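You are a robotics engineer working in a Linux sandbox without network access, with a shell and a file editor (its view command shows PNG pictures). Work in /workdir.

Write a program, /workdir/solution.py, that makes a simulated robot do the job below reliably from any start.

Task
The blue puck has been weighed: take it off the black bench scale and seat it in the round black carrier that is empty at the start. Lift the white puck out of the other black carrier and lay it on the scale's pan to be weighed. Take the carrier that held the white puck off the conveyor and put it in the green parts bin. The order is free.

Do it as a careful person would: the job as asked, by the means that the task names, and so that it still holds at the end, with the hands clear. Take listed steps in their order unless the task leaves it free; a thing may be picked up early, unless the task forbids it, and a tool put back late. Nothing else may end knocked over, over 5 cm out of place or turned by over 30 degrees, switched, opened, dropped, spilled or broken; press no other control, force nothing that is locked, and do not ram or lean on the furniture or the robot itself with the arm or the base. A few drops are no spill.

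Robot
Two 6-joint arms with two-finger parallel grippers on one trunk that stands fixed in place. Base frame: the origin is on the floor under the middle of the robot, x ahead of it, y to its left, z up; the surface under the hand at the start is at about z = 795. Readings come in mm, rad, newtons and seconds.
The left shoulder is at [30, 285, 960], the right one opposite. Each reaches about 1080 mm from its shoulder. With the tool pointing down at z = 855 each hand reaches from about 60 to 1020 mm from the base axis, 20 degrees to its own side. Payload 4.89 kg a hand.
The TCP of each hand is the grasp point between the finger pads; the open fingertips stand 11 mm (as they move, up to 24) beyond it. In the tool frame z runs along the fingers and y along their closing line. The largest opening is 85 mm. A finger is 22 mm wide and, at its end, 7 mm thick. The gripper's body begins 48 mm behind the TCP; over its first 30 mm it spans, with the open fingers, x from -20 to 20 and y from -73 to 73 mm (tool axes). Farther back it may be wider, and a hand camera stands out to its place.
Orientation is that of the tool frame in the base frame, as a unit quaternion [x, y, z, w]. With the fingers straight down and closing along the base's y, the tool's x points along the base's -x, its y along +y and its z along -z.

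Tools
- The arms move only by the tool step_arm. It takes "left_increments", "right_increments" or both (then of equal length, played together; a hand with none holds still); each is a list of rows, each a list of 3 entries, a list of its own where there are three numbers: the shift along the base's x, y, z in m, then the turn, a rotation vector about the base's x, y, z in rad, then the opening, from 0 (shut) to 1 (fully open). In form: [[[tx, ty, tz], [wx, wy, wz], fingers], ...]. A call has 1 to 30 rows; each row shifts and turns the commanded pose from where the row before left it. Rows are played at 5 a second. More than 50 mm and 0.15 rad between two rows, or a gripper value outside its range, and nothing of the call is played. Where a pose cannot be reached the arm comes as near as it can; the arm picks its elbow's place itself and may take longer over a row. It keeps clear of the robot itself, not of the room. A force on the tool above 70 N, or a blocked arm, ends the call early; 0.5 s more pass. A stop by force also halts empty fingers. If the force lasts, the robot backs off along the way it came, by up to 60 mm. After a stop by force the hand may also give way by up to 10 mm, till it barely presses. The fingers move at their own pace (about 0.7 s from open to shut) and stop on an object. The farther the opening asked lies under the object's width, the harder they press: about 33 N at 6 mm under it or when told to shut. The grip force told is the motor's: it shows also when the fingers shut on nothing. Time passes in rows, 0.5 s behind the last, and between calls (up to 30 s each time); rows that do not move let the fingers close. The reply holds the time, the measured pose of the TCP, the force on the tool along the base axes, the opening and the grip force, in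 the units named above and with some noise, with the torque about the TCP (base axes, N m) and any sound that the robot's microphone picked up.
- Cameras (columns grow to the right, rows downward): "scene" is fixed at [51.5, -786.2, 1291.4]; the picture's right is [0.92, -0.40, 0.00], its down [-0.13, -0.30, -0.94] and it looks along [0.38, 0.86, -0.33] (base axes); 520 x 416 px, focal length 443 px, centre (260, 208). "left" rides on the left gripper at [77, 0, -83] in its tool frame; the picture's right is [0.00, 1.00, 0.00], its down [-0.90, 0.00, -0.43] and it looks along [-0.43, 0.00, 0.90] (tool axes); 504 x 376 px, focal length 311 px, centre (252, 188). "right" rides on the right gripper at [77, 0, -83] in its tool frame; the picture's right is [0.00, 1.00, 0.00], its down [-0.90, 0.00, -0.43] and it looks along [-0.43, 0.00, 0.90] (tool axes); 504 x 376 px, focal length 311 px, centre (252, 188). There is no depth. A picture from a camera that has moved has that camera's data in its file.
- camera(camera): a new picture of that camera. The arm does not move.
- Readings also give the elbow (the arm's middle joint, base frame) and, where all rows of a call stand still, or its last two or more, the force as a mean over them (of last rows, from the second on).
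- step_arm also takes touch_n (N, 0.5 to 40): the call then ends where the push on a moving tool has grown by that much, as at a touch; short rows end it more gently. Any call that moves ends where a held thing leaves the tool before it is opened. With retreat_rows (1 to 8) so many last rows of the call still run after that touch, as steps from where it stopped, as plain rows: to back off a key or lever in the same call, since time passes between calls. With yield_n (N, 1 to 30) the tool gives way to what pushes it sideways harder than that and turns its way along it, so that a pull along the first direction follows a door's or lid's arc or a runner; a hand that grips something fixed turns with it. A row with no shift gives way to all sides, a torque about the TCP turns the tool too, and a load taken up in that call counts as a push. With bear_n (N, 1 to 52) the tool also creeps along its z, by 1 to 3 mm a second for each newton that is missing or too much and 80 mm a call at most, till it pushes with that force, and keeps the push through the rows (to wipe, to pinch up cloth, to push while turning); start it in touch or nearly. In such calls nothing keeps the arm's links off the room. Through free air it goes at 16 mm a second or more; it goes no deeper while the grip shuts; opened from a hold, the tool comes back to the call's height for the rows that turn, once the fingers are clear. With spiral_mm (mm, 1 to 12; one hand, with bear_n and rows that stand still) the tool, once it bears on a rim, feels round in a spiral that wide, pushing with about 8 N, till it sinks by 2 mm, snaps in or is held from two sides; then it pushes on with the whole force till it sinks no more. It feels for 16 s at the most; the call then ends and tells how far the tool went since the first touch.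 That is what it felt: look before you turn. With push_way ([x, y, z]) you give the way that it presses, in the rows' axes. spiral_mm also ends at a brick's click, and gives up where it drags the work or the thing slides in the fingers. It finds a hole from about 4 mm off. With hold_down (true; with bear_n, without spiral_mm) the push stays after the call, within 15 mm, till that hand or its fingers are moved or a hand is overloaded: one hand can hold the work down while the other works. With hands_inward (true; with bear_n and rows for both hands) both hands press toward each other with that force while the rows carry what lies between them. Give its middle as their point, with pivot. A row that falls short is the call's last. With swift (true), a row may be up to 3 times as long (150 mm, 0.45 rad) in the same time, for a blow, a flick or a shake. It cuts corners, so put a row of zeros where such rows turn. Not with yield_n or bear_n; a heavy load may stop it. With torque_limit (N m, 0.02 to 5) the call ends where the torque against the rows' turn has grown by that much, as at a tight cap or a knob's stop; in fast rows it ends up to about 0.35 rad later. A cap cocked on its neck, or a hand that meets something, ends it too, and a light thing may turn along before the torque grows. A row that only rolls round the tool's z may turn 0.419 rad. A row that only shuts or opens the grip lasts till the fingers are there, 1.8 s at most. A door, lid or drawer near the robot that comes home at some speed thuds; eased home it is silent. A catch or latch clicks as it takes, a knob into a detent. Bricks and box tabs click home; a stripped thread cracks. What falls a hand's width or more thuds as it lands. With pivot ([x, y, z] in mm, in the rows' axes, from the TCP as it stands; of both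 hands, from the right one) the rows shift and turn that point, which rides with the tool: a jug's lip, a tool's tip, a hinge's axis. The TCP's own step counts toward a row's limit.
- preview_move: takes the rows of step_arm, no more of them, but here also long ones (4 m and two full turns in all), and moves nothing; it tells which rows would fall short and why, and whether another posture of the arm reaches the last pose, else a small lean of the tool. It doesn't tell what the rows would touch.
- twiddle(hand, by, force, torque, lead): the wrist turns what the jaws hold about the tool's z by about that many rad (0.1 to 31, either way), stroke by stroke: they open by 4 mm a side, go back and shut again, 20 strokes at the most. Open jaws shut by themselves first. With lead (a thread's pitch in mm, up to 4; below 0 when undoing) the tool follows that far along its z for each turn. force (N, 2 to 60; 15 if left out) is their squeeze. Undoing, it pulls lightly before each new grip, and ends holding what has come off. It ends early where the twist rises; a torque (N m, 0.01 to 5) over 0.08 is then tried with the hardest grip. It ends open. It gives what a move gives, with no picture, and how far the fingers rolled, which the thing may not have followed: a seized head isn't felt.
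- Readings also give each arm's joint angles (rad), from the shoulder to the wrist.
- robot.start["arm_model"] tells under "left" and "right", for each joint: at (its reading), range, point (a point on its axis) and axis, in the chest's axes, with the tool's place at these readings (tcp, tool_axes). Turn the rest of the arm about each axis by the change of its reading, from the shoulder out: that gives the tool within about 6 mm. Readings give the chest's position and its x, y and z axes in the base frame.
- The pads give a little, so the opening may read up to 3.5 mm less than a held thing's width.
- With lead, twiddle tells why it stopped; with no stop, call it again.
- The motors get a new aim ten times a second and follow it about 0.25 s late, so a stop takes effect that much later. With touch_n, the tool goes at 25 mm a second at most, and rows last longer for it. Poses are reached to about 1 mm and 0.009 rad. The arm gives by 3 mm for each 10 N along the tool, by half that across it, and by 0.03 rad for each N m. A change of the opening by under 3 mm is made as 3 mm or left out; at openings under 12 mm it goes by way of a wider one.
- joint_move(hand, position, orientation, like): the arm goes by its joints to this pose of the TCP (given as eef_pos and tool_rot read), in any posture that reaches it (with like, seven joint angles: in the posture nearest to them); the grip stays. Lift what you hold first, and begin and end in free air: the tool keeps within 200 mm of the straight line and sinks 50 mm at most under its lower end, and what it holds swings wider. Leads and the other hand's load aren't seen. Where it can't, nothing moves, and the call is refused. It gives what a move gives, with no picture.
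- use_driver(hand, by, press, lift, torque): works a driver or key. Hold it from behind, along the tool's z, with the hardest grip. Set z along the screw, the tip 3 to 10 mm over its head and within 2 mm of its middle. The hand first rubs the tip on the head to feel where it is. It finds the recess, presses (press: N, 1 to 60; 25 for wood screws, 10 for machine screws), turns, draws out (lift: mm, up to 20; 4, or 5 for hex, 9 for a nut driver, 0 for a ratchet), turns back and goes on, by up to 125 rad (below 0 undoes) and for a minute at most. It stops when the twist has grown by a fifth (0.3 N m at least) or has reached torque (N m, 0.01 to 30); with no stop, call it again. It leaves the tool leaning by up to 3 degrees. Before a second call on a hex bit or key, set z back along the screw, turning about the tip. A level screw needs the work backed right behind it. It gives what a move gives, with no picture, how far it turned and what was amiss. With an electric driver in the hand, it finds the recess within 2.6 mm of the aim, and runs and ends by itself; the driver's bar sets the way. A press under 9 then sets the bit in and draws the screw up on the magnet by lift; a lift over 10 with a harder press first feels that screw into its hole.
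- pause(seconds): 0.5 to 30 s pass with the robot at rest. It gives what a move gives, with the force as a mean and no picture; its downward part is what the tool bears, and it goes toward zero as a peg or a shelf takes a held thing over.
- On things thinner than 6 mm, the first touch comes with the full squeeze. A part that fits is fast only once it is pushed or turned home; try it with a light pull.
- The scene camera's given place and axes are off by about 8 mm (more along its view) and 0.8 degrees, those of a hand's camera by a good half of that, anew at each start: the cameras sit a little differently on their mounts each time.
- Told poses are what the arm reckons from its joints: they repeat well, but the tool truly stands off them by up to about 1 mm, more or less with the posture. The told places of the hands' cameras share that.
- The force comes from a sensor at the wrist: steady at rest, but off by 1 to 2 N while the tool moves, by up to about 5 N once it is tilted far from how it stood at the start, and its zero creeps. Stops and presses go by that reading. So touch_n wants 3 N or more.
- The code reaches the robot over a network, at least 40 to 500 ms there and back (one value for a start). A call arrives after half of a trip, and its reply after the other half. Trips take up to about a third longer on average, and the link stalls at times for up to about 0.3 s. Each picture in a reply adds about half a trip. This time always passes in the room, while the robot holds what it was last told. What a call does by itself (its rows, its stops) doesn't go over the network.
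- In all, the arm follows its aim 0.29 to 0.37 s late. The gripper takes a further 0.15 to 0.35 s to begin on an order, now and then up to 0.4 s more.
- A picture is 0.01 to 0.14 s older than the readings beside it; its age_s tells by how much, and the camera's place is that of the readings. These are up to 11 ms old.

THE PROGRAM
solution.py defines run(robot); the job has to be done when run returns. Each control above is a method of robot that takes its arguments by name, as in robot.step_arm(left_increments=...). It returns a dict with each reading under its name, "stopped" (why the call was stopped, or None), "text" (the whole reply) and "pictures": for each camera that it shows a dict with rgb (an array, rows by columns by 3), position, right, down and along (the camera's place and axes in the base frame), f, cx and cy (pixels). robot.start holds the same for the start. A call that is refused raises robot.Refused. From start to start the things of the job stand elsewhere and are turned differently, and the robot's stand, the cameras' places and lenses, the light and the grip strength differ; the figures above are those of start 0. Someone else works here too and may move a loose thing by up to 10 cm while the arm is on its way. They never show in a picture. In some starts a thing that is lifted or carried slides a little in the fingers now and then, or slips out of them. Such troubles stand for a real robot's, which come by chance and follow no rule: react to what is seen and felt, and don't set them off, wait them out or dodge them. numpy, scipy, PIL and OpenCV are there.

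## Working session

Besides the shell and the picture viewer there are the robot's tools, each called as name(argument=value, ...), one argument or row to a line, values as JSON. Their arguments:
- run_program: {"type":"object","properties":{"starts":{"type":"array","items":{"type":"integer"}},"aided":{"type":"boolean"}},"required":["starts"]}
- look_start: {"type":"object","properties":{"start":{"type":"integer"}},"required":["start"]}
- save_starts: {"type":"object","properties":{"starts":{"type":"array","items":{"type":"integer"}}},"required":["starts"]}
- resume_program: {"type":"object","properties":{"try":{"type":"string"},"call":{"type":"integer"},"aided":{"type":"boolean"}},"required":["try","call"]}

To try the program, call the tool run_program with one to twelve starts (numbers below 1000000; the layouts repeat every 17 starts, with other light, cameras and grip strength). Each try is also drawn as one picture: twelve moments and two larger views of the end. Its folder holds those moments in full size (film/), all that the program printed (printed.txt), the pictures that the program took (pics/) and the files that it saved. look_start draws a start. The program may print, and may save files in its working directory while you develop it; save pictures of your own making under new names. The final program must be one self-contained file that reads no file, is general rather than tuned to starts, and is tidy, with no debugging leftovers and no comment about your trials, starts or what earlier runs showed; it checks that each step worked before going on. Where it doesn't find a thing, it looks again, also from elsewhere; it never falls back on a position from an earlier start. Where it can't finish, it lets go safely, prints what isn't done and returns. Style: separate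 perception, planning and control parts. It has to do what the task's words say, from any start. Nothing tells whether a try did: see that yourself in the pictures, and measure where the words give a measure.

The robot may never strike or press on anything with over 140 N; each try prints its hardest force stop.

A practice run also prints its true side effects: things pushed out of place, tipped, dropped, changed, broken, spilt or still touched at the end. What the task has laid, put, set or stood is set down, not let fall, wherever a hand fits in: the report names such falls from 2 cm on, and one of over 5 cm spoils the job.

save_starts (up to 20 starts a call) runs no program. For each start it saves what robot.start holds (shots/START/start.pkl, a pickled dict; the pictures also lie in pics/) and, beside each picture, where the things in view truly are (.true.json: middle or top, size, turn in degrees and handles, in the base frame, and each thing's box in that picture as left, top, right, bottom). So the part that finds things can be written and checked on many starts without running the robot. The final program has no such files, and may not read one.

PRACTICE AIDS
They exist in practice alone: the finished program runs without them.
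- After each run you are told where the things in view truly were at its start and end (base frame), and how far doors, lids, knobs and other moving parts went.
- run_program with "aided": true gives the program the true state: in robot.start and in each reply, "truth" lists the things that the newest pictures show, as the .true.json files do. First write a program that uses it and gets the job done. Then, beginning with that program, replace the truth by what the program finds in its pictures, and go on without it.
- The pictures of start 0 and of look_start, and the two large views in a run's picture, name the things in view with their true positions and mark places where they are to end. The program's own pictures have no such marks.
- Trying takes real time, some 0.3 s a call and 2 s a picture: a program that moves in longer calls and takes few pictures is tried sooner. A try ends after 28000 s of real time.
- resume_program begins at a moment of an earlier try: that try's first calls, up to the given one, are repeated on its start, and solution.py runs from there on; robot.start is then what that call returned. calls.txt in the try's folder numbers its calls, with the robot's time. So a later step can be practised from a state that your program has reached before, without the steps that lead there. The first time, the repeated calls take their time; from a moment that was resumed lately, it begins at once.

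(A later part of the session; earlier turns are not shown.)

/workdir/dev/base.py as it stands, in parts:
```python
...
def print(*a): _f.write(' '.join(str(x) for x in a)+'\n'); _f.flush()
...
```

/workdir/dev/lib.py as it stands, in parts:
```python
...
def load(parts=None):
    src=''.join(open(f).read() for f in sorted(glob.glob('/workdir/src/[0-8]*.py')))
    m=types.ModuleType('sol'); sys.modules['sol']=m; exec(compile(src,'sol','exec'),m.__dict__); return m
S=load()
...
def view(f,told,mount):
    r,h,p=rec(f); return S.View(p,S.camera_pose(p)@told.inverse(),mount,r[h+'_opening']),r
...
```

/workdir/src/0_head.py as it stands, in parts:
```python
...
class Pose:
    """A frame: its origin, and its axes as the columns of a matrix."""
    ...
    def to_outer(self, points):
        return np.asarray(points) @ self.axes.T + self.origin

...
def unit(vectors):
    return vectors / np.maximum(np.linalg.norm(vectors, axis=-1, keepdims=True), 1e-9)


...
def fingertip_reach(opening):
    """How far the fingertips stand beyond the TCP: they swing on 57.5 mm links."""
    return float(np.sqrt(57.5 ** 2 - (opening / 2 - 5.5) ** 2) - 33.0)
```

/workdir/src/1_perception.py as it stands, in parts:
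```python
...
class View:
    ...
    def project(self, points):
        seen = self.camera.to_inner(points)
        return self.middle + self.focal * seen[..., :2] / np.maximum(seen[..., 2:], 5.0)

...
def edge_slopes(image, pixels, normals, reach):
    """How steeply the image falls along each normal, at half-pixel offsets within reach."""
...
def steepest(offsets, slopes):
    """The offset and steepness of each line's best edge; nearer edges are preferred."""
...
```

```bash
cd /workdir && cat src/1_perception.py && cat dev/lib.py dev/truemount.py dev/fing.py
```

```text
# ======================================================================================
# Perception
# ======================================================================================

def camera_pose(picture):
    axes = np.column_stack([picture["right"], picture["down"], picture["along"]])
    return Pose(np.array(picture["position"], float), Rotation.from_matrix(axes).as_matrix())


class View:
    """A hand camera's picture, with the pose of the tool and the camera's place on it."""

    def __init__(self, picture, tool, mount, opening):
        self.picture, self.tool, self.opening = picture, tool, opening
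        self.camera = tool @ mount
        self.focal = picture["f"]
        self.middle = np.array([picture["cx"], picture["cy"]]) - 0.5
        self.rgb = cv2.GaussianBlur(picture["rgb"].astype(np.float32), (0, 0), 0.7)
        self.hidden = np.zeros(self.rgb.shape[:2], np.uint8)
        tip, half = fingertip_reach(opening), opening / 2
        for side in (-1, 1):
            for xs, ys, zs in (((-12, 12), (half - 1, half + 15), (tip - 39, tip + 1)),
                               ((-19, 19), (half - 2, half + 42), (tip - 62, tip - 38))):
                self.hide(tool.to_outer(box_corners(xs, side * np.array(ys), zs)))

    @cached_property
    def brightness(self):
        return self.rgb.mean(axis=2)

    @cached_property
    def darkness(self):
        return -self.brightness

    @cached_property
    def balanced(self):
        """The colours with the camera's cast taken out, as judged from pale, greyish areas."""
        pixels = self.rgb[::4, ::4].reshape(-1, 3)
        low, high = pixels.min(axis=1), pixels.max(axis=1)
        grey = pixels[(low > 60) & (high < 250) & (high - low < 0.2 * high)]
        if len(grey) < 200:
            return self.rgb
        return self.rgb / np.median(grey / grey.mean(axis=1, keepdims=True), axis=0)

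    @cached_property
    def blueness(self):
        return self.balanced[..., 2] - self.balanced[..., 0]

    @cached_property
    def greenness(self):
        red, green, blue = np.moveaxis(self.balanced, 2, 0)
        return (green - np.maximum(red, blue)) / (green + 15)

    def project(self, points):
        seen = self.camera.to_inner(points)
        return self.middle + self.focal * seen[..., :2] / np.maximum(seen[..., 2:], 5.0)

    def onto_level(self, pixels, z):
        """Where the rays of these pixels meet the level plane at z."""
        slopes = (np.asarray(pixels, float) - self.middle) / self.focal
        rays = np.concatenate([slopes, np.ones_like(slopes[..., :1])], -1) @ self.camera.axes.T
        depth = (self.camera.origin[2] - z) / np.maximum(-rays[..., 2:], 0.5)
        return self.camera.origin + rays * depth

    def hide(self, points):
        """Mark what lies behind the convex body with these corners as not seen."""
        cv2.fillConvexPoly(self.hidden, cv2.convexHull(self.project(points).round().astype(np.int32)), 1)

    def hide_disc(self, disc, margin=1.5):
        radius, half = disc.kind.radius + margin, disc.kind.height / 2
        self.hide(np.vstack([disc.circle(radius, half), disc.circle(radius, -half)]))

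    def shows(self, pixels):
        rows, columns = self.hidden.shape
        inside = np.all((pixels >= 2) & (pixels <= [columns - 3, rows - 3]), axis=-1)
        return inside & (sample(self.hidden, pixels) == 0)

    def level_at(self, channel, points):
        """The median of a channel over those of the points that are in view, or NaN."""
        pixels = self.project(points)
        values = sample(getattr(self, channel), pixels)[self.shows(pixels)]
        return float(np.median(values)) if len(values) else np.nan

    def from_above(self, channel, z, cell):
        """The channel's slopes redrawn on the level plane at z, and each cell's place."""
        rows, columns = self.hidden.shape
        corners = self.onto_level([[0, 0], [columns, 0], [0, rows], [columns, rows]], z)
        low, high = corners.min(axis=0), corners.max(axis=0)
        xs, ys = np.meshgrid(np.arange(low[0], high[0], cell), np.arange(low[1], high[1], cell))
        places = np.stack([xs, ys, np.full_like(xs, z)], axis=-1)
        pixels = self.project(places)
        blur = 0.4 * cell * self.focal / (self.camera.origin[2] - z)
        image = sample(cv2.GaussianBlur(getattr(self, channel), (0, 0), blur), pixels)
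        image = cv2.GaussianBlur(image, (0, 0), 0.8)
        shown = cv2.erode(self.shows(pixels).astype(np.uint8), np.ones((3, 3), np.uint8))
        slopes = np.stack([cv2.Sobel(image, -1, 1, 0), cv2.Sobel(image, -1, 0, 1)], axis=-1) / 8
        slopes *= (shown / (np.linalg.norm(slopes, axis=-1) + 2.0))[..., None]
        return slopes, places


def sample(image, pixels):
    grid = np.asarray(pixels, np.float32).reshape(len(pixels), -1, 2)
    values = cv2.remap(image, grid, None, cv2.INTER_LINEAR, borderMode=cv2.BORDER_REPLICATE)
    return values.reshape(np.shape(pixels)[:-1])


def edge_slopes(image, pixels, normals, reach):
    """How steeply the image falls along each normal, at half-pixel offsets within reach."""
    offsets = np.arange(-reach - 1, reach + 1.01, 0.5)
    lines = pixels[:, None] + offsets[:, None] * normals[:, None]
    sideways = normals[:, None, ::-1] * [1.5, -1.5]
    profile = sum(sample(image, lines + k * sideways) for k in (-1, 0, 1)) / 3
    return offsets[1:-1], profile[:, :-2] - profile[:, 2:]


def steepest(offsets, slopes):
    """The offset and steepness of each line's best edge; nearer edges are preferred."""
    nearness = 1 - 0.4 * (offsets / offsets[-1]) ** 2
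    peaks = (slopes[:, 1:-1] >= slopes[:, :-2]) & (slopes[:, 1:-1] >= slopes[:, 2:])
    best = np.argmax(np.where(peaks, (slopes * nearness)[:, 1:-1], 0), axis=1) + 1
    rows = np.arange(len(slopes))
    before, top, after = (slopes[rows, best + k] for k in (-1, 0, 1))
    nudge = np.clip(0.5 * (before - after) / np.minimum(before - 2 * top + after, -1e-6), -0.5, 0.5)
    return offsets[best] + 0.5 * nudge, top * peaks[rows, best - 1]


def fit_edges(start, spread, outline, slopes_along, reaches):
    """Move a model's outline onto the edges in a picture.

    outline(values) gives the model's pixels, their outward normals and which of them are in
    view; spread says how far each value may be expected to lie from its start.
    Returns the values and the share of the outline in view that lies on an edge.
    """
    start, spread = np.asarray(start, float), np.asarray(spread, float)
    values, support = start.copy(), 0.0
    for reach in reaches:
        pixels, normals, shown = outline(values)
        if shown.sum() < 16:
            return values, 0.0
        moved = [outline(values + step)[0] - pixels for step in np.diag(spread * 1e-3)]
        jacobian = np.column_stack([np.sum(m * normals, axis=1)[shown] * 1e3 for m in moved])
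        offsets, steepness = steepest(*slopes_along(pixels[shown], normals[shown], reach))
        clear = np.clip(steepness / max(0.5 * np.median(steepness), 2.0), 0, 1) ** 2
        step = np.zeros(len(values))
        for width in (reach, reach / 2, reach / 4, reach / 4):
            weights = clear / (1 + ((offsets - jacobian @ step) / width) ** 2) ** 2
            step = np.linalg.solve(jacobian.T * weights @ jacobian + np.eye(len(values)),
                                   jacobian.T * weights @ offsets - (values - start) / spread)
        values = values + step * spread
        support = float(np.mean((np.abs(offsets - jacobian @ step) < 1.3) & (steepness > 1.5)))
    return values, support


def slopes_in(image):
    return lambda pixels, normals, reach: edge_slopes(image, pixels, normals, reach)


# ---- Pucks and carriers ---------------------------------------------------------------

def disc_outline(view, disc):
    """Both face circles in the picture; those points count as shown that bound the disc."""
    radius, half = disc.kind.radius - 0.2, disc.kind.height / 2 - 0.5
    circles = [view.project(disc.circle(radius, lift)) for lift in (half, -half)]
    normals = []
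    for circle in circles:
        across = unit(np.roll(circle, -1, axis=0) - np.roll(circle, 1, axis=0))[:, ::-1] * [1, -1]
        normals.append(across * np.sign(np.sum(across * (circle - circle.mean(axis=0)))))
    top_bounds = np.sum((circles[0] - circles[1]) * normals[0], axis=1) >= 0
    pixels = np.vstack(circles)
    return pixels, np.vstack(normals), np.concatenate([top_bounds, ~top_bounds]) & view.shows(pixels)


def fit_disc(view, guess, slack, tilt_slack=0.03):
    """Fit a disc that lies within about slack of the guess to its outline in the picture."""
    def disc_at(values):
        return replace(guess, centre=values[:3], normal=turn([*values[3:], 0]) @ guess.normal)

    scale = view.focal / np.linalg.norm(guess.centre - view.camera.origin)
    reach = max(4.0, round(slack * scale))
    values, support = fit_edges([*guess.centre, 0, 0], [15, 15, 15, tilt_slack, tilt_slack],
                                lambda values: disc_outline(view, disc_at(values)),
                                slopes_in(getattr(view, guess.kind.channel)),
                                (reach, reach, max(3.0, reach // 2), 3.0, 2.0, 2.0))
    return replace(disc_at(values), support=support)


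def match_outline(slopes, points, normals):
    """For each cell, how well the slopes around it fall outward across this outline."""
    size = int(np.abs(points).max()) + 2
    kernel = np.zeros((2 * size + 1, 2 * size + 1, 2), np.float32)
    cells = np.round(points).astype(int) + size
    np.add.at(kernel, (cells[:, 1], cells[:, 0]), -normals / len(points))
    return sum(cv2.filter2D(slopes[..., k], -1, kernel[..., k], borderType=cv2.BORDER_CONSTANT)
               for k in (0, 1))


def circle_guesses(view, kind, lowest, highest):
    """Places between two heights where a level circle of the kind's size shows, best first."""
    normals = np.array([heading(a)[:2] for a in np.linspace(0, 2 * np.pi, 200, endpoint=False)])
    cell, found = kind.radius / 14, []
    camera_z = view.camera.origin[2]
    z = lowest
    while z < min(highest, camera_z - 70):
        slopes, places = view.from_above(kind.channel, z, cell)
        score = match_outline(slopes, normals * kind.radius / cell, normals)
        peaks = (score >= cv2.dilate(score, np.ones((9, 9), np.uint8))) & (score > 0.27)
        found += zip(score[peaks], places[peaks])
        z += 0.05 * (camera_z - z)
    guesses = []
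    for _, place in sorted(found, key=lambda item: -item[0]):
        ray = unit(place - view.camera.origin)
        if all(np.linalg.norm(np.cross(other - view.camera.origin, ray)) > 12 for other in guesses):
            guesses.append(place)
    return guesses[:8]


def looks_like(view, disc):
    """Whether the disc's top has the colour of its kind."""
    radius, half = disc.kind.radius, disc.kind.height / 2
    face = np.vstack([disc.circle(radius * share, half) for share in (0.2, 0.5, 0.75)])
    if disc.kind is CARRIER:
        rim = view.level_at("brightness", disc.circle(radius - 4, half))
        return rim < 0.75 * view.level_at("brightness", disc.circle(radius + 12, -half))
    brightness = view.level_at("brightness", face)
    blue = view.level_at("blueness", face) / (brightness + 10)
    if disc.kind is BLUE_PUCK:
        return blue > 0.4
    spread = [view.level_at("brightness", part) for part in np.array_split(face, 18)]
    return (abs(blue) < 0.15 and brightness > np.percentile(view.brightness, 50)
            and np.nanmin(spread + [brightness]) > 0.55 * brightness)


def find_discs(view, kind, lowest=TABLE_Z, highest=TABLE_Z + 230):
    """All discs of a kind that the picture shows between two heights, the surest first."""
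    discs = []
    for place in circle_guesses(view, kind, lowest, highest):
        disc = fit_disc(view, Disc(kind, place, UP), slack=7)
        if disc.support < 0.85:
            leaning = fit_disc(view, disc, slack=7, tilt_slack=0.3)
            disc = leaning if leaning.support > disc.support + 0.1 else disc
        shown = disc_outline(view, disc)[2].sum() / 72
        margin = 8 + 0.04 * (view.camera.origin[2] - disc.centre[2])
        if (disc.support > 0.6 and disc.support * shown > 0.4 and looks_like(view, disc)
                and lowest - margin < disc.lowest < highest):
            discs.append(disc)
    discs.sort(key=lambda disc: -disc.support)
    return [disc for i, disc in enumerate(discs)
            if all(flat_distance(disc.centre, other.centre) > kind.radius for other in discs[:i])]

import sys,glob,pickle,json,numpy as np,cv2,types
def load(parts=None):
    src=''.join(open(f).read() for f in sorted(glob.glob('/workdir/src/[0-8]*.py')))
    m=types.ModuleType('sol'); sys.modules['sol']=m; exec(compile(src,'sol','exec'),m.__dict__); return m
S=load()
from scipy.spatial.transform import Rotation as Rot
def rec(f):
    r=pickle.load(open(f,'rb')); h=f[:-4].split('_')[-1]; return r,h,r['pictures'][h]
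def toolpose(r,h): return S.Pose(np.array(r[h+'_eef_pos']),Rot.from_quat(r[h+'_tool_rot']).as_matrix())
def told_mount(run,h):
    ms=[]
    for f in sorted(glob.glob(f'{run}/p*_{h}.pkl')):
        r,h,p=rec(f); ms.append(toolpose(r,h).inverse()@S.camera_pose(p))
    return S.Pose(np.median([m.origin for m in ms],0),Rot.from_matrix([m.axes for m in ms]).mean().as_matrix())
def view(f,told,mount):
    r,h,p=rec(f); return S.View(p,S.camera_pose(p)@told.inverse(),mount,r[h+'_opening']),r
def truth_discs(r):
    out=[];n=0
    for t in r.get('truth',[]):
        if t['name']=='puck': out.append(('puck',np.array(t['centre'],float),t['tilt'],t))
        if t['name']=='puck carrier': out.append(('carrier',np.array(t['centre'],float),t['tilt'],t))
    return out
def draw(v,discs,tag=''):
    im=v.picture['rgb'][:,:,::-1].copy(); im[v.hidden>0]=im[v.hidden>0]//2+np.array([40,0,40],np.uint8)
    for d in discs:
        px,n,sh=S.disc_outline(v,d)
        for q in px[sh]: cv2.circle(im,tuple(np.round(q).astype(int).tolist()),1,{'blue puck':(0,255,255),'white puck':(0,0,255),'carrier':(0,255,0)}[d.kind.name],-1)
    cv2.putText(im,tag,(5,18),0,0.5,(0,255,255),2); return im
def sheet(ims,cols=3,name='/workdir/dev/z.png',k=1):
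    ims=list(ims)
    while len(ims)%cols: ims.append(ims[0]*0)
    im=np.vstack([np.hstack(ims[i:i+cols]) for i in range(0,len(ims),cols)])
    cv2.imwrite(name,cv2.resize(im,None,fx=k,fy=k,interpolation=cv2.INTER_AREA if k<1 else cv2.INTER_CUBIC))
from lib import *
from scipy.optimize import least_squares
import os
out={}
for run in sorted(glob.glob('/workdir/runs/00[45]_start*')):
  for h in ['left','right']:
    told=told_mount(run,h); x=np.zeros(6)
    M=lambda x: S.Pose(told.origin+x[:3],S.turn(x[3:])@told.axes)
    for it,slack in enumerate([9,3]):
        obs=[]
        for f in sorted(glob.glob(f'{run}/p*_{h}.pkl')):
            v,r=view(f,told,M(x))
            if r[h+'_opening']<80 and r[h+'_gripper_force']>5: continue
            T=truth_discs(r)
            for nm,c,tilt,t in T:
                if tilt: continue
                kinds=[S.CARRIER] if nm=='carrier' else [S.BLUE_PUCK,S.WHITE_PUCK]
                if sum(np.linalg.norm(c2[:2]-c[:2])<20 for _,c2,_,_ in T)>1 and (nm=='puck' or c[2]<900): continue
                c=c.copy(); c[2]=np.mean(t['foot_top_z'])
                for k in kinds:
                    d=S.fit_disc(v,S.Disc(k,c,S.UP),slack,0.003)
                    px,n,sh=S.disc_outline(v,d)
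                    if d.support>0.7 and sh.sum()>50 and S.looks_like(v,d): obs.append((v,S.Disc(k,c,S.UP),px[sh],n[sh],sh,d))
        def res(x):
            o=[x[:3]/5,x[3:]/0.01]
            for v,d,px,n,sh,_ in obs:
                v.camera=v.tool@M(x); dist=np.linalg.norm(d.centre-v.camera.origin)
                e=np.sum((S.disc_outline(v,d)[0][sh]-px)*n,1)*dist/311
                o.append(e/0.5/4)
            return np.concatenate(o)
        s=least_squares(res,x,x_scale=[1,1,1,.003,.003,.003],loss='soft_l1'); x=s.x
    out[run.split('/')[-1],h]=(told.origin,told.axes,M(x).origin,M(x).axes)
    print(run.split('/')[-1],h,len(obs),x[:3].round(1),np.degrees(x[3:]).round(2),'rms mm',(np.sqrt(np.mean(s.fun[6:]**2))*2).round(2))
pickle.dump(out,open('/workdir/dev/mounts.pkl','wb'))
from lib import *
M=pickle.load(open('mounts.pkl','rb'))
ims=[]
for run,h,n in [('005_start4','right',2),('005_start6','right',2),('005_start10','left',10),('005_start3','left',10)]:
    a=M[run,h]; told=S.Pose(a[0],a[1]); m=S.Pose(a[2],a[3])
    v,r=view(f'/workdir/runs/{run}/p{n:02d}_{h}.pkl',told,m)
    im=(255*(v.picture['rgb'][:,:,::-1]/255.)**0.6).astype(np.uint8); k=3
    im=cv2.resize(im,None,fx=k,fy=k,interpolation=cv2.INTER_CUBIC)
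    hh=v.opening/2
    for s in (-1,1):
        C=S.box_corners((-11,11),(s*hh,s*(hh+7)),(11,-26.5)); P=(v.project(v.tool.to_outer(C))+.5)*k-.5
        for i in range(8):
            for j in range(i):
                if bin(i^j).count('1')==1: cv2.line(im,tuple(P[i].round().astype(int).tolist()),tuple(P[j].round().astype(int).tolist()),(0,0,255),1)
    ims.append(np.hstack([im[205*k:,50*k:190*k],im[205*k:,320*k:460*k]]))
sheet(ims,2)
```

```bash
cd /workdir && cat dev/base.py dev/aided1.py dev/mp.py dev/brief.py
```

```text
import numpy as np, pickle, time
_f=open('log.txt','w')
def print(*a): _f.write(' '.join(str(x) for x in a)+'\n'); _f.flush()
from scipy.spatial.transform import Rotation as Rot
DOWN=Rot.from_quat([0,1,0,0])
def ori(yaw=0,lean=0,lean_dir=None,roll=0):
    R=Rot.from_euler('z',yaw,degrees=True)*DOWN
    d=np.radians(yaw if lean_dir is None else lean_dir)
    return Rot.from_rotvec(np.radians(lean)*np.array([np.sin(d),-np.cos(d),0]))*R
class X:
    def __init__(s,robot):
        s.r=robot; s.last=robot.start; s.g={'left':1.,'right':1.}; s.n=0; s.truth=robot.start.get('truth'); s.log=[]; s.cmd={h:s.pose(h) for h in s.g}
    def pose(s,h): return np.array(s.last[h+'_eef_pos']),Rot.from_quat(s.last[h+'_tool_rot'])
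    def rows(s,h,p,R,step=45,g=None,hold=0):
        p0,R0=s.cmd[h]; s.cmd[h]=(np.array(p,float),R if R is not None else R0); d=np.array(p,float)-p0; w=((R if R is not None else R0)*R0.inv()).as_rotvec()
        n=int(max(1,np.ceil(np.linalg.norm(d)/step),np.ceil(np.linalg.norm(w)/0.14)))
        if g is not None: s.g[h]=g
        return [[list(d/n/1000),list(w/n),s.g[h]]]*n+[[[0,0,0],[0,0,0],s.g[h]]]*hold
    def show(s,h,tag=''):
        r=s.last
        p,R=s.pose(h)
        for t in r.get('truth',[]):
            if t['name'] in ('puck','puck carrier') and np.linalg.norm(t['centre']-p)<70 and r[h+'_opening']<80 and r[h+'_gripper_force']>10: print('INHAND',h,r['time'],t['name'],R.inv().apply(t['centre']-p).round(0),t['tilt'],'at',p.round(),r[h+'_opening'],r[h+'_gripper_force'])
        print(tag,h,'t',r['time'],r[h+'_eef_pos'],r[h+'_tool_rot'],'F',r[h+'_wrist_force'],'T',r[h+'_ft_torque'],'open',r[h+'_opening'],r[h+'_gripper_force'],'stop',(r['stopped'] or '')[:90])
    def go(s,h,p,R=None,step=45,g=None,hold=0,**k):
        rows=s.rows(h,p,R,step,g,hold)
        for i in range(0,len(rows),30):
            s.last=s.r.step_arm(**{h+'_increments':rows[i:i+30]},**k)
            if s.last['stopped']: s.cmd[h]=s.pose(h); break
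        s.show(h,'go %s'%np.round(p,1)); return s.last
    def grip(s,h,g,n=1):
        s.g[h]=g; s.last=s.r.step_arm(**{h+'_increments':[[[0,0,0],[0,0,0],g]]*n}); s.show(h,'grip %.2f'%g)
    def pause(s,h,t=0.5):
        s.last=s.r.pause(seconds=t); s.show(h,'pause')
    def pic(s,c,tag=''):
        r=s.r.camera(camera=c); s.truth=r.get('truth',s.truth)
        pickle.dump({**s.last,**r,'tag':tag},open(f'p{s.n:02d}_{c}.pkl','wb')); print('pic',s.n,c,tag,[(t['name'][:12],t.get('centre'),t.get('tilt')) for t in (s.truth or []) if t['name'] in ('puck','puck carrier','parts bin','bench scale')]); s.n+=1
        return r
import numpy as np, pickle, time
_f=open('log.txt','w')
def print(*a): _f.write(' '.join(str(x) for x in a)+'\n'); _f.flush()
from scipy.spatial.transform import Rotation as Rot
DOWN=Rot.from_quat([0,1,0,0])
def ori(yaw=0,lean=0,lean_dir=None,roll=0):
    R=Rot.from_euler('z',yaw,degrees=True)*DOWN
    d=np.radians(yaw if lean_dir is None else lean_dir)
    return Rot.from_rotvec(np.radians(lean)*np.array([np.sin(d),-np.cos(d),0]))*R
class X:
    def __init__(s,robot):
        s.r=robot; s.last=robot.start; s.g={'left':1.,'right':1.}; s.n=0; s.truth=robot.start.get('truth'); s.log=[]; s.cmd={h:s.pose(h) for h in s.g}
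    def pose(s,h): return np.array(s.last[h+'_eef_pos']),Rot.from_quat(s.last[h+'_tool_rot'])
    def rows(s,h,p,R,step=45,g=None,hold=0):
        p0,R0=s.cmd[h]; s.cmd[h]=(np.array(p,float),R if R is not None else R0); d=np.array(p,float)-p0; w=((R if R is not None else R0)*R0.inv()).as_rotvec()
        n=int(max(1,np.ceil(np.linalg.norm(d)/step),np.ceil(np.linalg.norm(w)/0.14)))
        if g is not None: s.g[h]=g
        return [[list(d/n/1000),list(w/n),s.g[h]]]*n+[[[0,0,0],[0,0,0],s.g[h]]]*hold
    def show(s,h,tag=''):
        r=s.last
        p,R=s.pose(h)
        for t in r.get('truth',[]):
            if t['name'] in ('puck','puck carrier') and np.linalg.norm(t['centre']-p)<70 and r[h+'_opening']<80 and r[h+'_gripper_force']>10: print('INHAND',h,r['time'],t['name'],R.inv().apply(t['centre']-p).round(0),t['tilt'],'at',p.round(),r[h+'_opening'],r[h+'_gripper_force'])
        print(tag,h,'t',r['time'],r[h+'_eef_pos'],r[h+'_tool_rot'],'F',r[h+'_wrist_force'],'T',r[h+'_ft_torque'],'open',r[h+'_opening'],r[h+'_gripper_force'],'stop',(r['stopped'] or '')[:90])
    def go(s,h,p,R=None,step=45,g=None,hold=0,**k):
        rows=s.rows(h,p,R,step,g,hold)
        for i in range(0,len(rows),30):
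            s.last=s.r.step_arm(**{h+'_increments':rows[i:i+30]},**k)
            if s.last['stopped']: s.cmd[h]=s.pose(h); break
        s.show(h,'go %s'%np.round(p,1)); return s.last
    def grip(s,h,g,n=1):
        s.g[h]=g; s.last=s.r.step_arm(**{h+'_increments':[[[0,0,0],[0,0,0],g]]*n}); s.show(h,'grip %.2f'%g)
    def pause(s,h,t=0.5):
        s.last=s.r.pause(seconds=t); s.show(h,'pause')
    def pic(s,c,tag=''):
        r=s.r.camera(camera=c); s.truth=r.get('truth',s.truth)
        pickle.dump({**s.last,**r,'tag':tag},open(f'p{s.n:02d}_{c}.pkl','wb')); print('pic',s.n,c,tag,[(t['name'][:12],t.get('centre'),t.get('tilt')) for t in (s.truth or []) if t['name'] in ('puck','puck carrier','parts bin','bench scale')]); s.n+=1
        return r
def get(x,name,near):
    c=[t for t in x.truth if t['name']==name]
    if not c: return None
    return min(c,key=lambda t:np.linalg.norm(np.array(t.get('centre',t.get('top')))-near))
def pos(x,name,near):
    t=get(x,name,near)
    if t is None: return np.array(near)
    p=np.array(t.get('centre',t.get('top')))
    if np.linalg.norm(p-near)>150 and near[0]!=500: return np.array(near)
    return p
def run(robot):
    x=X(robot)
    x.go('left',[400,300,1250],ori()); x.pic('left','survey')
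    bin_=pos(x,'parts bin',np.array([500,250,857.]))
    x.go('right',[400,-220,1220],ori()); x.pic('right','survey')
    B=pos(x,'puck',np.array([500,-80,822.])); C=pos(x,'carrier',np.array([500,-300,803.]))
    x.go('right',[C[0]+40,C[1],950],ori()); x.pic('right','carrier'); C=pos(x,'carrier',C)
    for z in (950,860):
        x.go('right',[B[0],B[1],z],ori()); x.pic('right','blue'); B0=B; B=pos(x,'puck',B)
    if np.linalg.norm(B-B0)>3: x.go('right',[B[0],B[1],860],ori())
    x.go('right',B+[0,0,9.5],ori(),step=8,touch_n=6); x.grip('right',0)
    x.go('right',B+[0,0,45],ori(),step=12); x.pic('right','held blue')
    for d,z in ((0,900),(0,840)):
        x.go('right',[C[0]+d,C[1],z],ori())
        x.pic('right','held blue over carrier'); C=pos(x,'carrier',C)
    x.go('right',[C[0],C[1],840],ori())
    x.go('right',[C[0],C[1],812],ori(),step=4,touch_n=4); x.grip('right',1)
    x.go('right',[C[0]+20,C[1],920],ori()); x.pic('right','seated')
    x.go('right',[380,-430,1120],ori())
    x.go('left',[680,150,1230],ori(0,10)); x.pic('left','belt'); W=pos(x,'puck',np.array([846,164,963.]))
    R=ori(0,12)
    for z in (1080,1005):
        x.go('left',[W[0],W[1],z],R); x.pic('left','white'); W0=W; W=pos(x,'puck',W)
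    if np.linalg.norm(W-W0)>3: x.go('left',[W[0],W[1],1005],R)
    x.go('left',W+[-1,0,12.5],R,step=8,touch_n=6); x.grip('left',0)
    x.go('left',W+[0,0,50],R,step=12); x.pic('left','held white')
    x.go('left',[B[0]+60,B[1],1013],R); x.pic('left','held white over scale'); S=pos(x,'bench scale pan',B)
    x.go('left',[S[0],S[1],1013],R); x.go('left',[S[0],S[1],860],R); x.pic('left','held white low'); S=pos(x,'bench scale pan',S)
    x.go('left',[S[0],S[1],850],R)
    x.go('left',[S[0],S[1],825],R,step=4,touch_n=4); x.grip('left',1); x.go('left',[S[0],S[1],1030],ori()); x.pic('left','white on scale')
    x.go('left',[bin_[0]+20,bin_[1],1130],ori()); x.pic('left','bin'); bin_=pos(x,'parts bin',bin_)
    R=ori(90); K=W+[0,0,-11]
    for z in (1040,995):
        x.go('left',[K[0]-44.75,K[1],z],R,g=.3); x.pic('left','belt carrier'); K=pos(x,'puck carrier',K)
    x.go('left',[K[0]-44.75,K[1],988],R)
    x.go('left',[K[0]-44.75,K[1],968],R,step=3,touch_n=3); p,_=x.pose('left')
    x.go('left',p+[0,0,1],R); x.grip('left',0)
    x.go('left',p+[0,0,30],R,step=10); x.pic('left','held carrier')
    x.go('left',[bin_[0],bin_[1],1010],R); x.pic('left','held carrier over bin')
    t=get(x,'parts bin',bin_); bin_=np.array(t['centre']); yaw=(t['yaw']+45)%180-45
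    R=ori(yaw); tilt=Rot.from_rotvec(R.apply([1,0,0])*np.radians(9))*Rot.from_rotvec(R.apply([0,1,0])*np.radians(3)); R2=tilt*R
    c=np.array([0,-44.75,27.]); print('tilt check',R2.apply(c),R2.apply([85,0,-82]))
    mid=bin_+R.apply([0,-15,0])
    x.go('left',np.array([mid[0],mid[1],985])-R2.apply(c),R2); x.pic('left','held carrier over bin')
    x.go('left',np.array([mid[0],mid[1],835])-R2.apply(c),R2,step=25); x.pic('left','in bin')
    x.go('left',np.array([mid[0],mid[1],800])-R2.apply(c),R2,step=4,touch_n=3); x.pic('left','in bin')
    x.grip('left',.28); p,_=x.pose('left'); x.go('left',p+[0,0,160],R2); x.go('left',[bin_[0]+40,bin_[1],1100],ori(0),g=1); x.pic('left','binned')
import sys,pickle,glob,cv2,numpy as np
d=sys.argv[1]; idx=[int(i) for i in sys.argv[2].split(',')] if len(sys.argv)>2 and sys.argv[2]!='all' else None
cols=int(sys.argv[3]) if len(sys.argv)>3 else 3
ims=[]
for f in sorted(glob.glob(d+'/p[0-9]*_*.pkl')):
    n=int(f.split('/')[-1][1:].split('_')[0])
    if idx and n not in idx: continue
    r=pickle.load(open(f,'rb')); c=f[:-4].split('_')[-1]
    im=r['pictures'][c]['rgb'][:,:,::-1].copy(); im=cv2.resize(im,(504,376)) if im.shape[0]!=376 else im
    cv2.putText(im,f'{n} {c}',(5,20),0,0.6,(0,255,255),2); ims.append(im)
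while len(ims)%cols: ims.append(ims[0]*0)
cv2.imwrite('dev/z.png',np.vstack([np.hstack(ims[i:i+cols]) for i in range(0,len(ims),cols)]))
import sys,re
for l in open(sys.argv[1]+'/printed.txt'):
    l=l.strip().replace('.0,',',').replace('.0]',']').replace("'",'').replace('puck carrier','K').replace('parts bin','bin').replace('bench scale','S')
    if l.startswith('pic'):
        l=re.sub(r'\((bin|S),[^)]*\),? ?','',l)
    else:
        l=re.sub(r' T \[[^]]*\]','',l); l=re.sub(r'\] \[[^]]*\] F','] F',l); l=l.replace('stopped in row','').replace('the force on the tool changed by as much as was asked; the c','touch')
    print(l[:170])
```

View /workdir/dev/z.png

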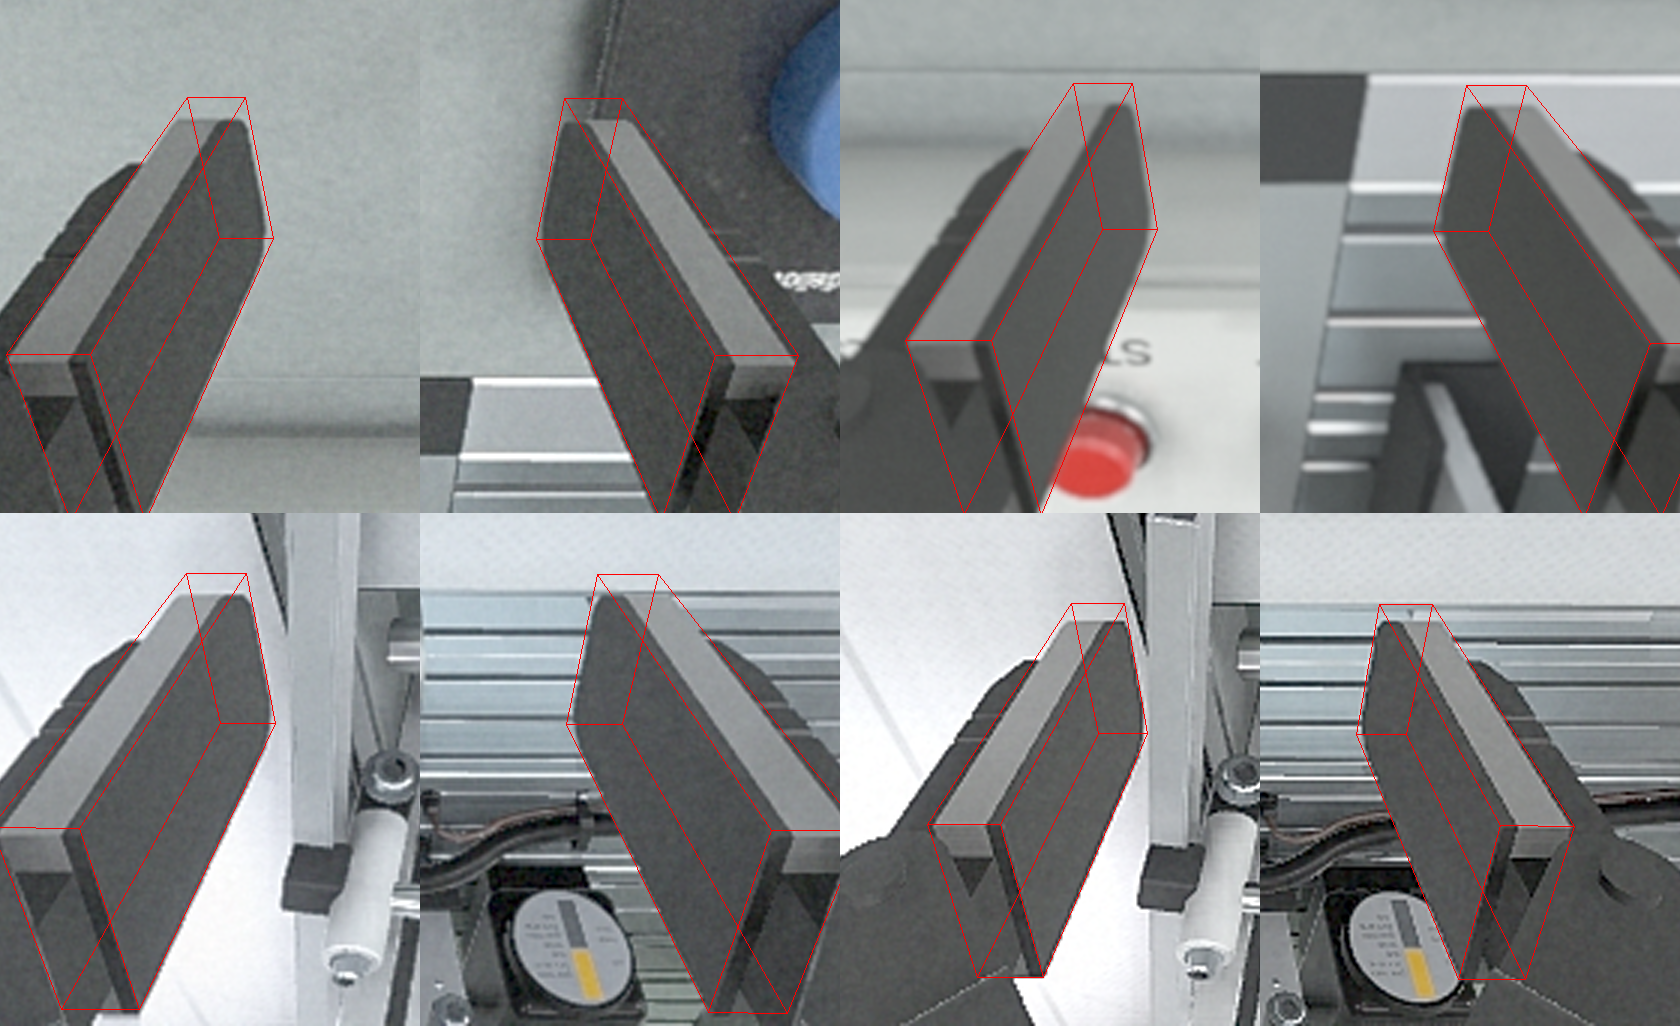

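```bash
cd /workdir && ls runs/005_start6 runs/005_start6/* | head -80; cd dev; python3 truemount.py; nproc
```

```text
runs/005_start6/calls.txt
runs/005_start6/film.png
runs/005_start6/log.txt
runs/005_start6/p00_left.pkl
runs/005_start6/p01_right.pkl
runs/005_start6/p02_right.pkl
runs/005_start6/p03_right.pkl
runs/005_start6/p04_right.pkl
runs/005_start6/p05_right.pkl
runs/005_start6/p06_right.pkl
runs/005_start6/p07_right.pkl
runs/005_start6/p08_right.pkl
runs/005_start6/p09_left.pkl
runs/005_start6/p10_left.pkl
runs/005_start6/p11_left.pkl
runs/005_start6/p12_left.pkl
runs/005_start6/p13_left.pkl
runs/005_start6/p14_left.pkl
runs/005_start6/p15_left.pkl
runs/005_start6/p16_left.pkl
runs/005_start6/p17_left.pkl
runs/005_start6/p18_left.pkl
runs/005_start6/p19_left.pkl
runs/005_start6/p20_left.pkl
runs/005_start6/p21_left.pkl
runs/005_start6/p22_left.pkl
runs/005_start6/p23_left.pkl
runs/005_start6/p24_left.pkl
runs/005_start6/printed.txt
runs/005_start6/solution.py

runs/005_start6:
calls.txt
film
film.png
log.txt
p00_left.pkl
p01_right.pkl
p02_right.pkl
p03_right.pkl
p04_right.pkl
p05_right.pkl
p06_right.pkl
p07_right.pkl
p08_right.pkl
p09_left.pkl
p10_left.pkl
p11_left.pkl
p12_left.pkl
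p13_left.pkl
p14_left.pkl
p15_left.pkl
p16_left.pkl
p17_left.pkl
p18_left.pkl
p19_left.pkl
p20_left.pkl
p21_left.pkl
p22_left.pkl
p23_left.pkl
p24_left.pkl
pics
printed.txt
solution.py

runs/005_start6/film:
00_0s.png
01_6s.png
02_17s.png
03_22s.png
04_29s.png
05_35s.png
06_47s.png
07_53s.png
08_59s.png
09_64s.png
10_76s.png
11_79s.png

runs/005_start6/pics:
004_start0 left 4 [ 1.7 -0.1 -7.7] [-0.41  0.14  0.21] rms mm 0.48
004_start0 right 5 [ 4.1 -2.3 -5.2] [ 0.18  0.57 -0.03] rms mm 0.37
004_start1 left 8 [ 2.6  3.8 -4.8] [-0.27  0.07 -0.08] rms mm 0.46
004_start1 right 6 [ 4.7  2.  -4.4] [-0.25 -0.13 -0.15] rms mm 0.3
004_start2 left 10 [ 0.9  3.8 -0.1] [ 0.26  0.02 -0.13] rms mm 0.47
004_start2 right 6 [-1.2  3.4 -4.5] [0.2  0.09 0.26] rms mm 0.14
005_start10 left 7 [-11.9  -0.6   1.5] [0.15 0.15 0.01] rms mm 0.45
005_start10 right 6 [-4.3  5.2  2.6] [-0.53 -0.11 -0.08] rms mm 0.27
005_start3 left 9 [ 3.9  0.7 -8.6] [0.28 0.18 0.22] rms mm 0.3
005_start3 right 5 [ 4.   1.5 -0.9] [-0.1   0.55 -0.13] rms mm 0.23
005_start4 left 9 [-6.5 -2.8  4.8] [ 0.41 -0.52 -0.25] rms mm 0.41
005_start4 right 5 [-2.6 -1.   0.5] [-0.08  0.03 -0.29] rms mm 0.18
005_start5 left 8 [4.1 2.2 4.6] [0.11 0.06 0.34] rms mm 0.48
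005_start5 right 4 [ 0.3 -2.9 -6.5] [-0.63 -0.03 -0.35] rms mm 0.18
005_start6 left 10 [1.1 2.9 6.5] [0.18 0.04 0.2 ] rms mm 0.29
005_start6 right 4 [-5.7 -6.8  1.8] [ 0.05  0.38 -0.1 ] rms mm 0.21
005_start7 left 8 [-1.4 -1.4 -4.8] [-0.24  0.   -0.05] rms mm 0.28
005_start7 right 5 [-5.1  3.5 -5.4] [0.33 0.17 0.33] rms mm 0.3
005_start8 left 9 [ 7.  -2.6  1.2] [-0.22  0.46 -0.15] rms mm 0.52
005_start8 right 3 [-8.3  0.3  0.3] [ 0.11 -0.19  0.01] rms mm 0.11
005_start9 left 7 [-0.4 -1.  -8.6] [ 0.4  -0.27  0.34] rms mm 0.58
005_start9 right 4 [-0.2 -3.9 -6.6] [-0.06 -0.1   0.01] rms mm 0.16
2
```

```bash
cd /workdir/dev && cat > fing2.py <<'EOF'
from lib import *
M=pickle.load(open('mounts.pkl','rb'))
E=[((-11,0,-33),(-11,0,-6),(1,0,0)),((-6,0,0),(6,0,0),(0,0,-1)),((11,1.5,-35),(11,1.5,-6),(0,-1,0)),((11,6.8,-35),(11,6.8,-18),(0,1,0)),((11,2.5,-37.5),(11,6,-37.5),(0,0,-1)),((11,0.5,-3),(11,5,-3),(0,0,-1)),((8,0,-37.5),(-8,0,-37.5),(0,0,-1)),((8,2.5,-37.5),(8,6,-37.5),(-1,0,0))]
res={}
for (run,h),a in M.items():
    told=S.Pose(a[0],a[1]); m=S.Pose(a[2],a[3])
    for f in sorted(glob.glob(f'/workdir/runs/{run}/p*_{h}.pkl'))[:2]:
        v,r=view(f,told,m)
        if v.opening<84: continue
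        for s in (-1,1):
            for i,(p,q,d) in enumerate(E):
                P=(np.linspace(p,q,12)+[0,v.opening/2,S.fingertip_reach(v.opening)])*[1,s,1]; d=np.array(d)*[1,s,1]
                px=v.project(v.tool.to_outer(P)); px2=v.project(v.tool.to_outer(P+d*.1))
                t=S.unit(px[-1]-px[0]); n=np.array([t[1],-t[0]]); k=((px2-px)@n)*10; n=n*np.sign(k[0]); k=abs(k)
                ok=(px[:,1]<372)
                if ok.sum()<3: continue
                o,st=S.steepest(*S.edge_slopes(v.brightness,px[ok],np.tile(n,(ok.sum(),1)),5))
                res.setdefault((i,s),[]).append((np.median(o/k[ok]),np.median(st),np.median(k)))
for k in sorted(res):
    a=np.array(res[k]); print(k,len(a),'offset mm',np.median(a[:,0]).round(2),'mad',np.median(abs(a[:,0]-np.median(a[:,0]))).round(2),'steep',np.percentile(a[:,1],[10,50]).round(1),'px/mm',a[:,2].mean().round(1))
print(S.fingertip_reach(85))
EOF
python3 fing2.py
```

```text
(0, -1) 44 offset mm -0.13 mad 0.29 steep [25.7 54.8] px/mm 1.3
(0, 1) 44 offset mm 0.46 mad 0.39 steep [10. 37.] px/mm 1.3
(1, -1) 44 offset mm 0.17 mad 0.36 steep [19.2 41.1] px/mm 1.1
(1, 1) 44 offset mm 0.49 mad 0.49 steep [ 4.1 35.7] px/mm 1.1
(2, -1) 44 offset mm 0.19 mad 0.19 steep [19.9 26.6] px/mm 2.8
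(2, 1) 44 offset mm -0.09 mad 0.21 steep [21.1 29. ] px/mm 2.8
(3, -1) 44 offset mm -0.36 mad 0.19 steep [21.4 28.4] px/mm 2.8
(3, 1) 44 offset mm -0.04 mad 0.22 steep [21.7 29.3] px/mm 2.8
(4, -1) 44 offset mm 0.28 mad 0.32 steep [11.1 17.9] px/mm 3.1
(4, 1) 44 offset mm 0.26 mad 0.42 steep [12.2 19.3] px/mm 3.1
(5, -1) 44 offset mm 0.77 mad 0.52 steep [14.9 29.4] px/mm 1.6
(5, 1) 44 offset mm 0.64 mad 0.77 steep [ 6.7 30.5] px/mm 1.6
(6, -1) 44 offset mm 0.06 mad 0.31 steep [ 9.3 12.5] px/mm 2.5
(6, 1) 44 offset mm 0.31 mad 0.36 steep [ 7.4 10.3] px/mm 2.5
(7, -1) 44 offset mm 1.08 mad 0.4 steep [ 9.5 16.4] px/mm 2.7
(7, 1) 44 offset mm 0.91 mad 0.56 steep [ 9.3 17.5] px/mm 2.7
11.014202253363628
```

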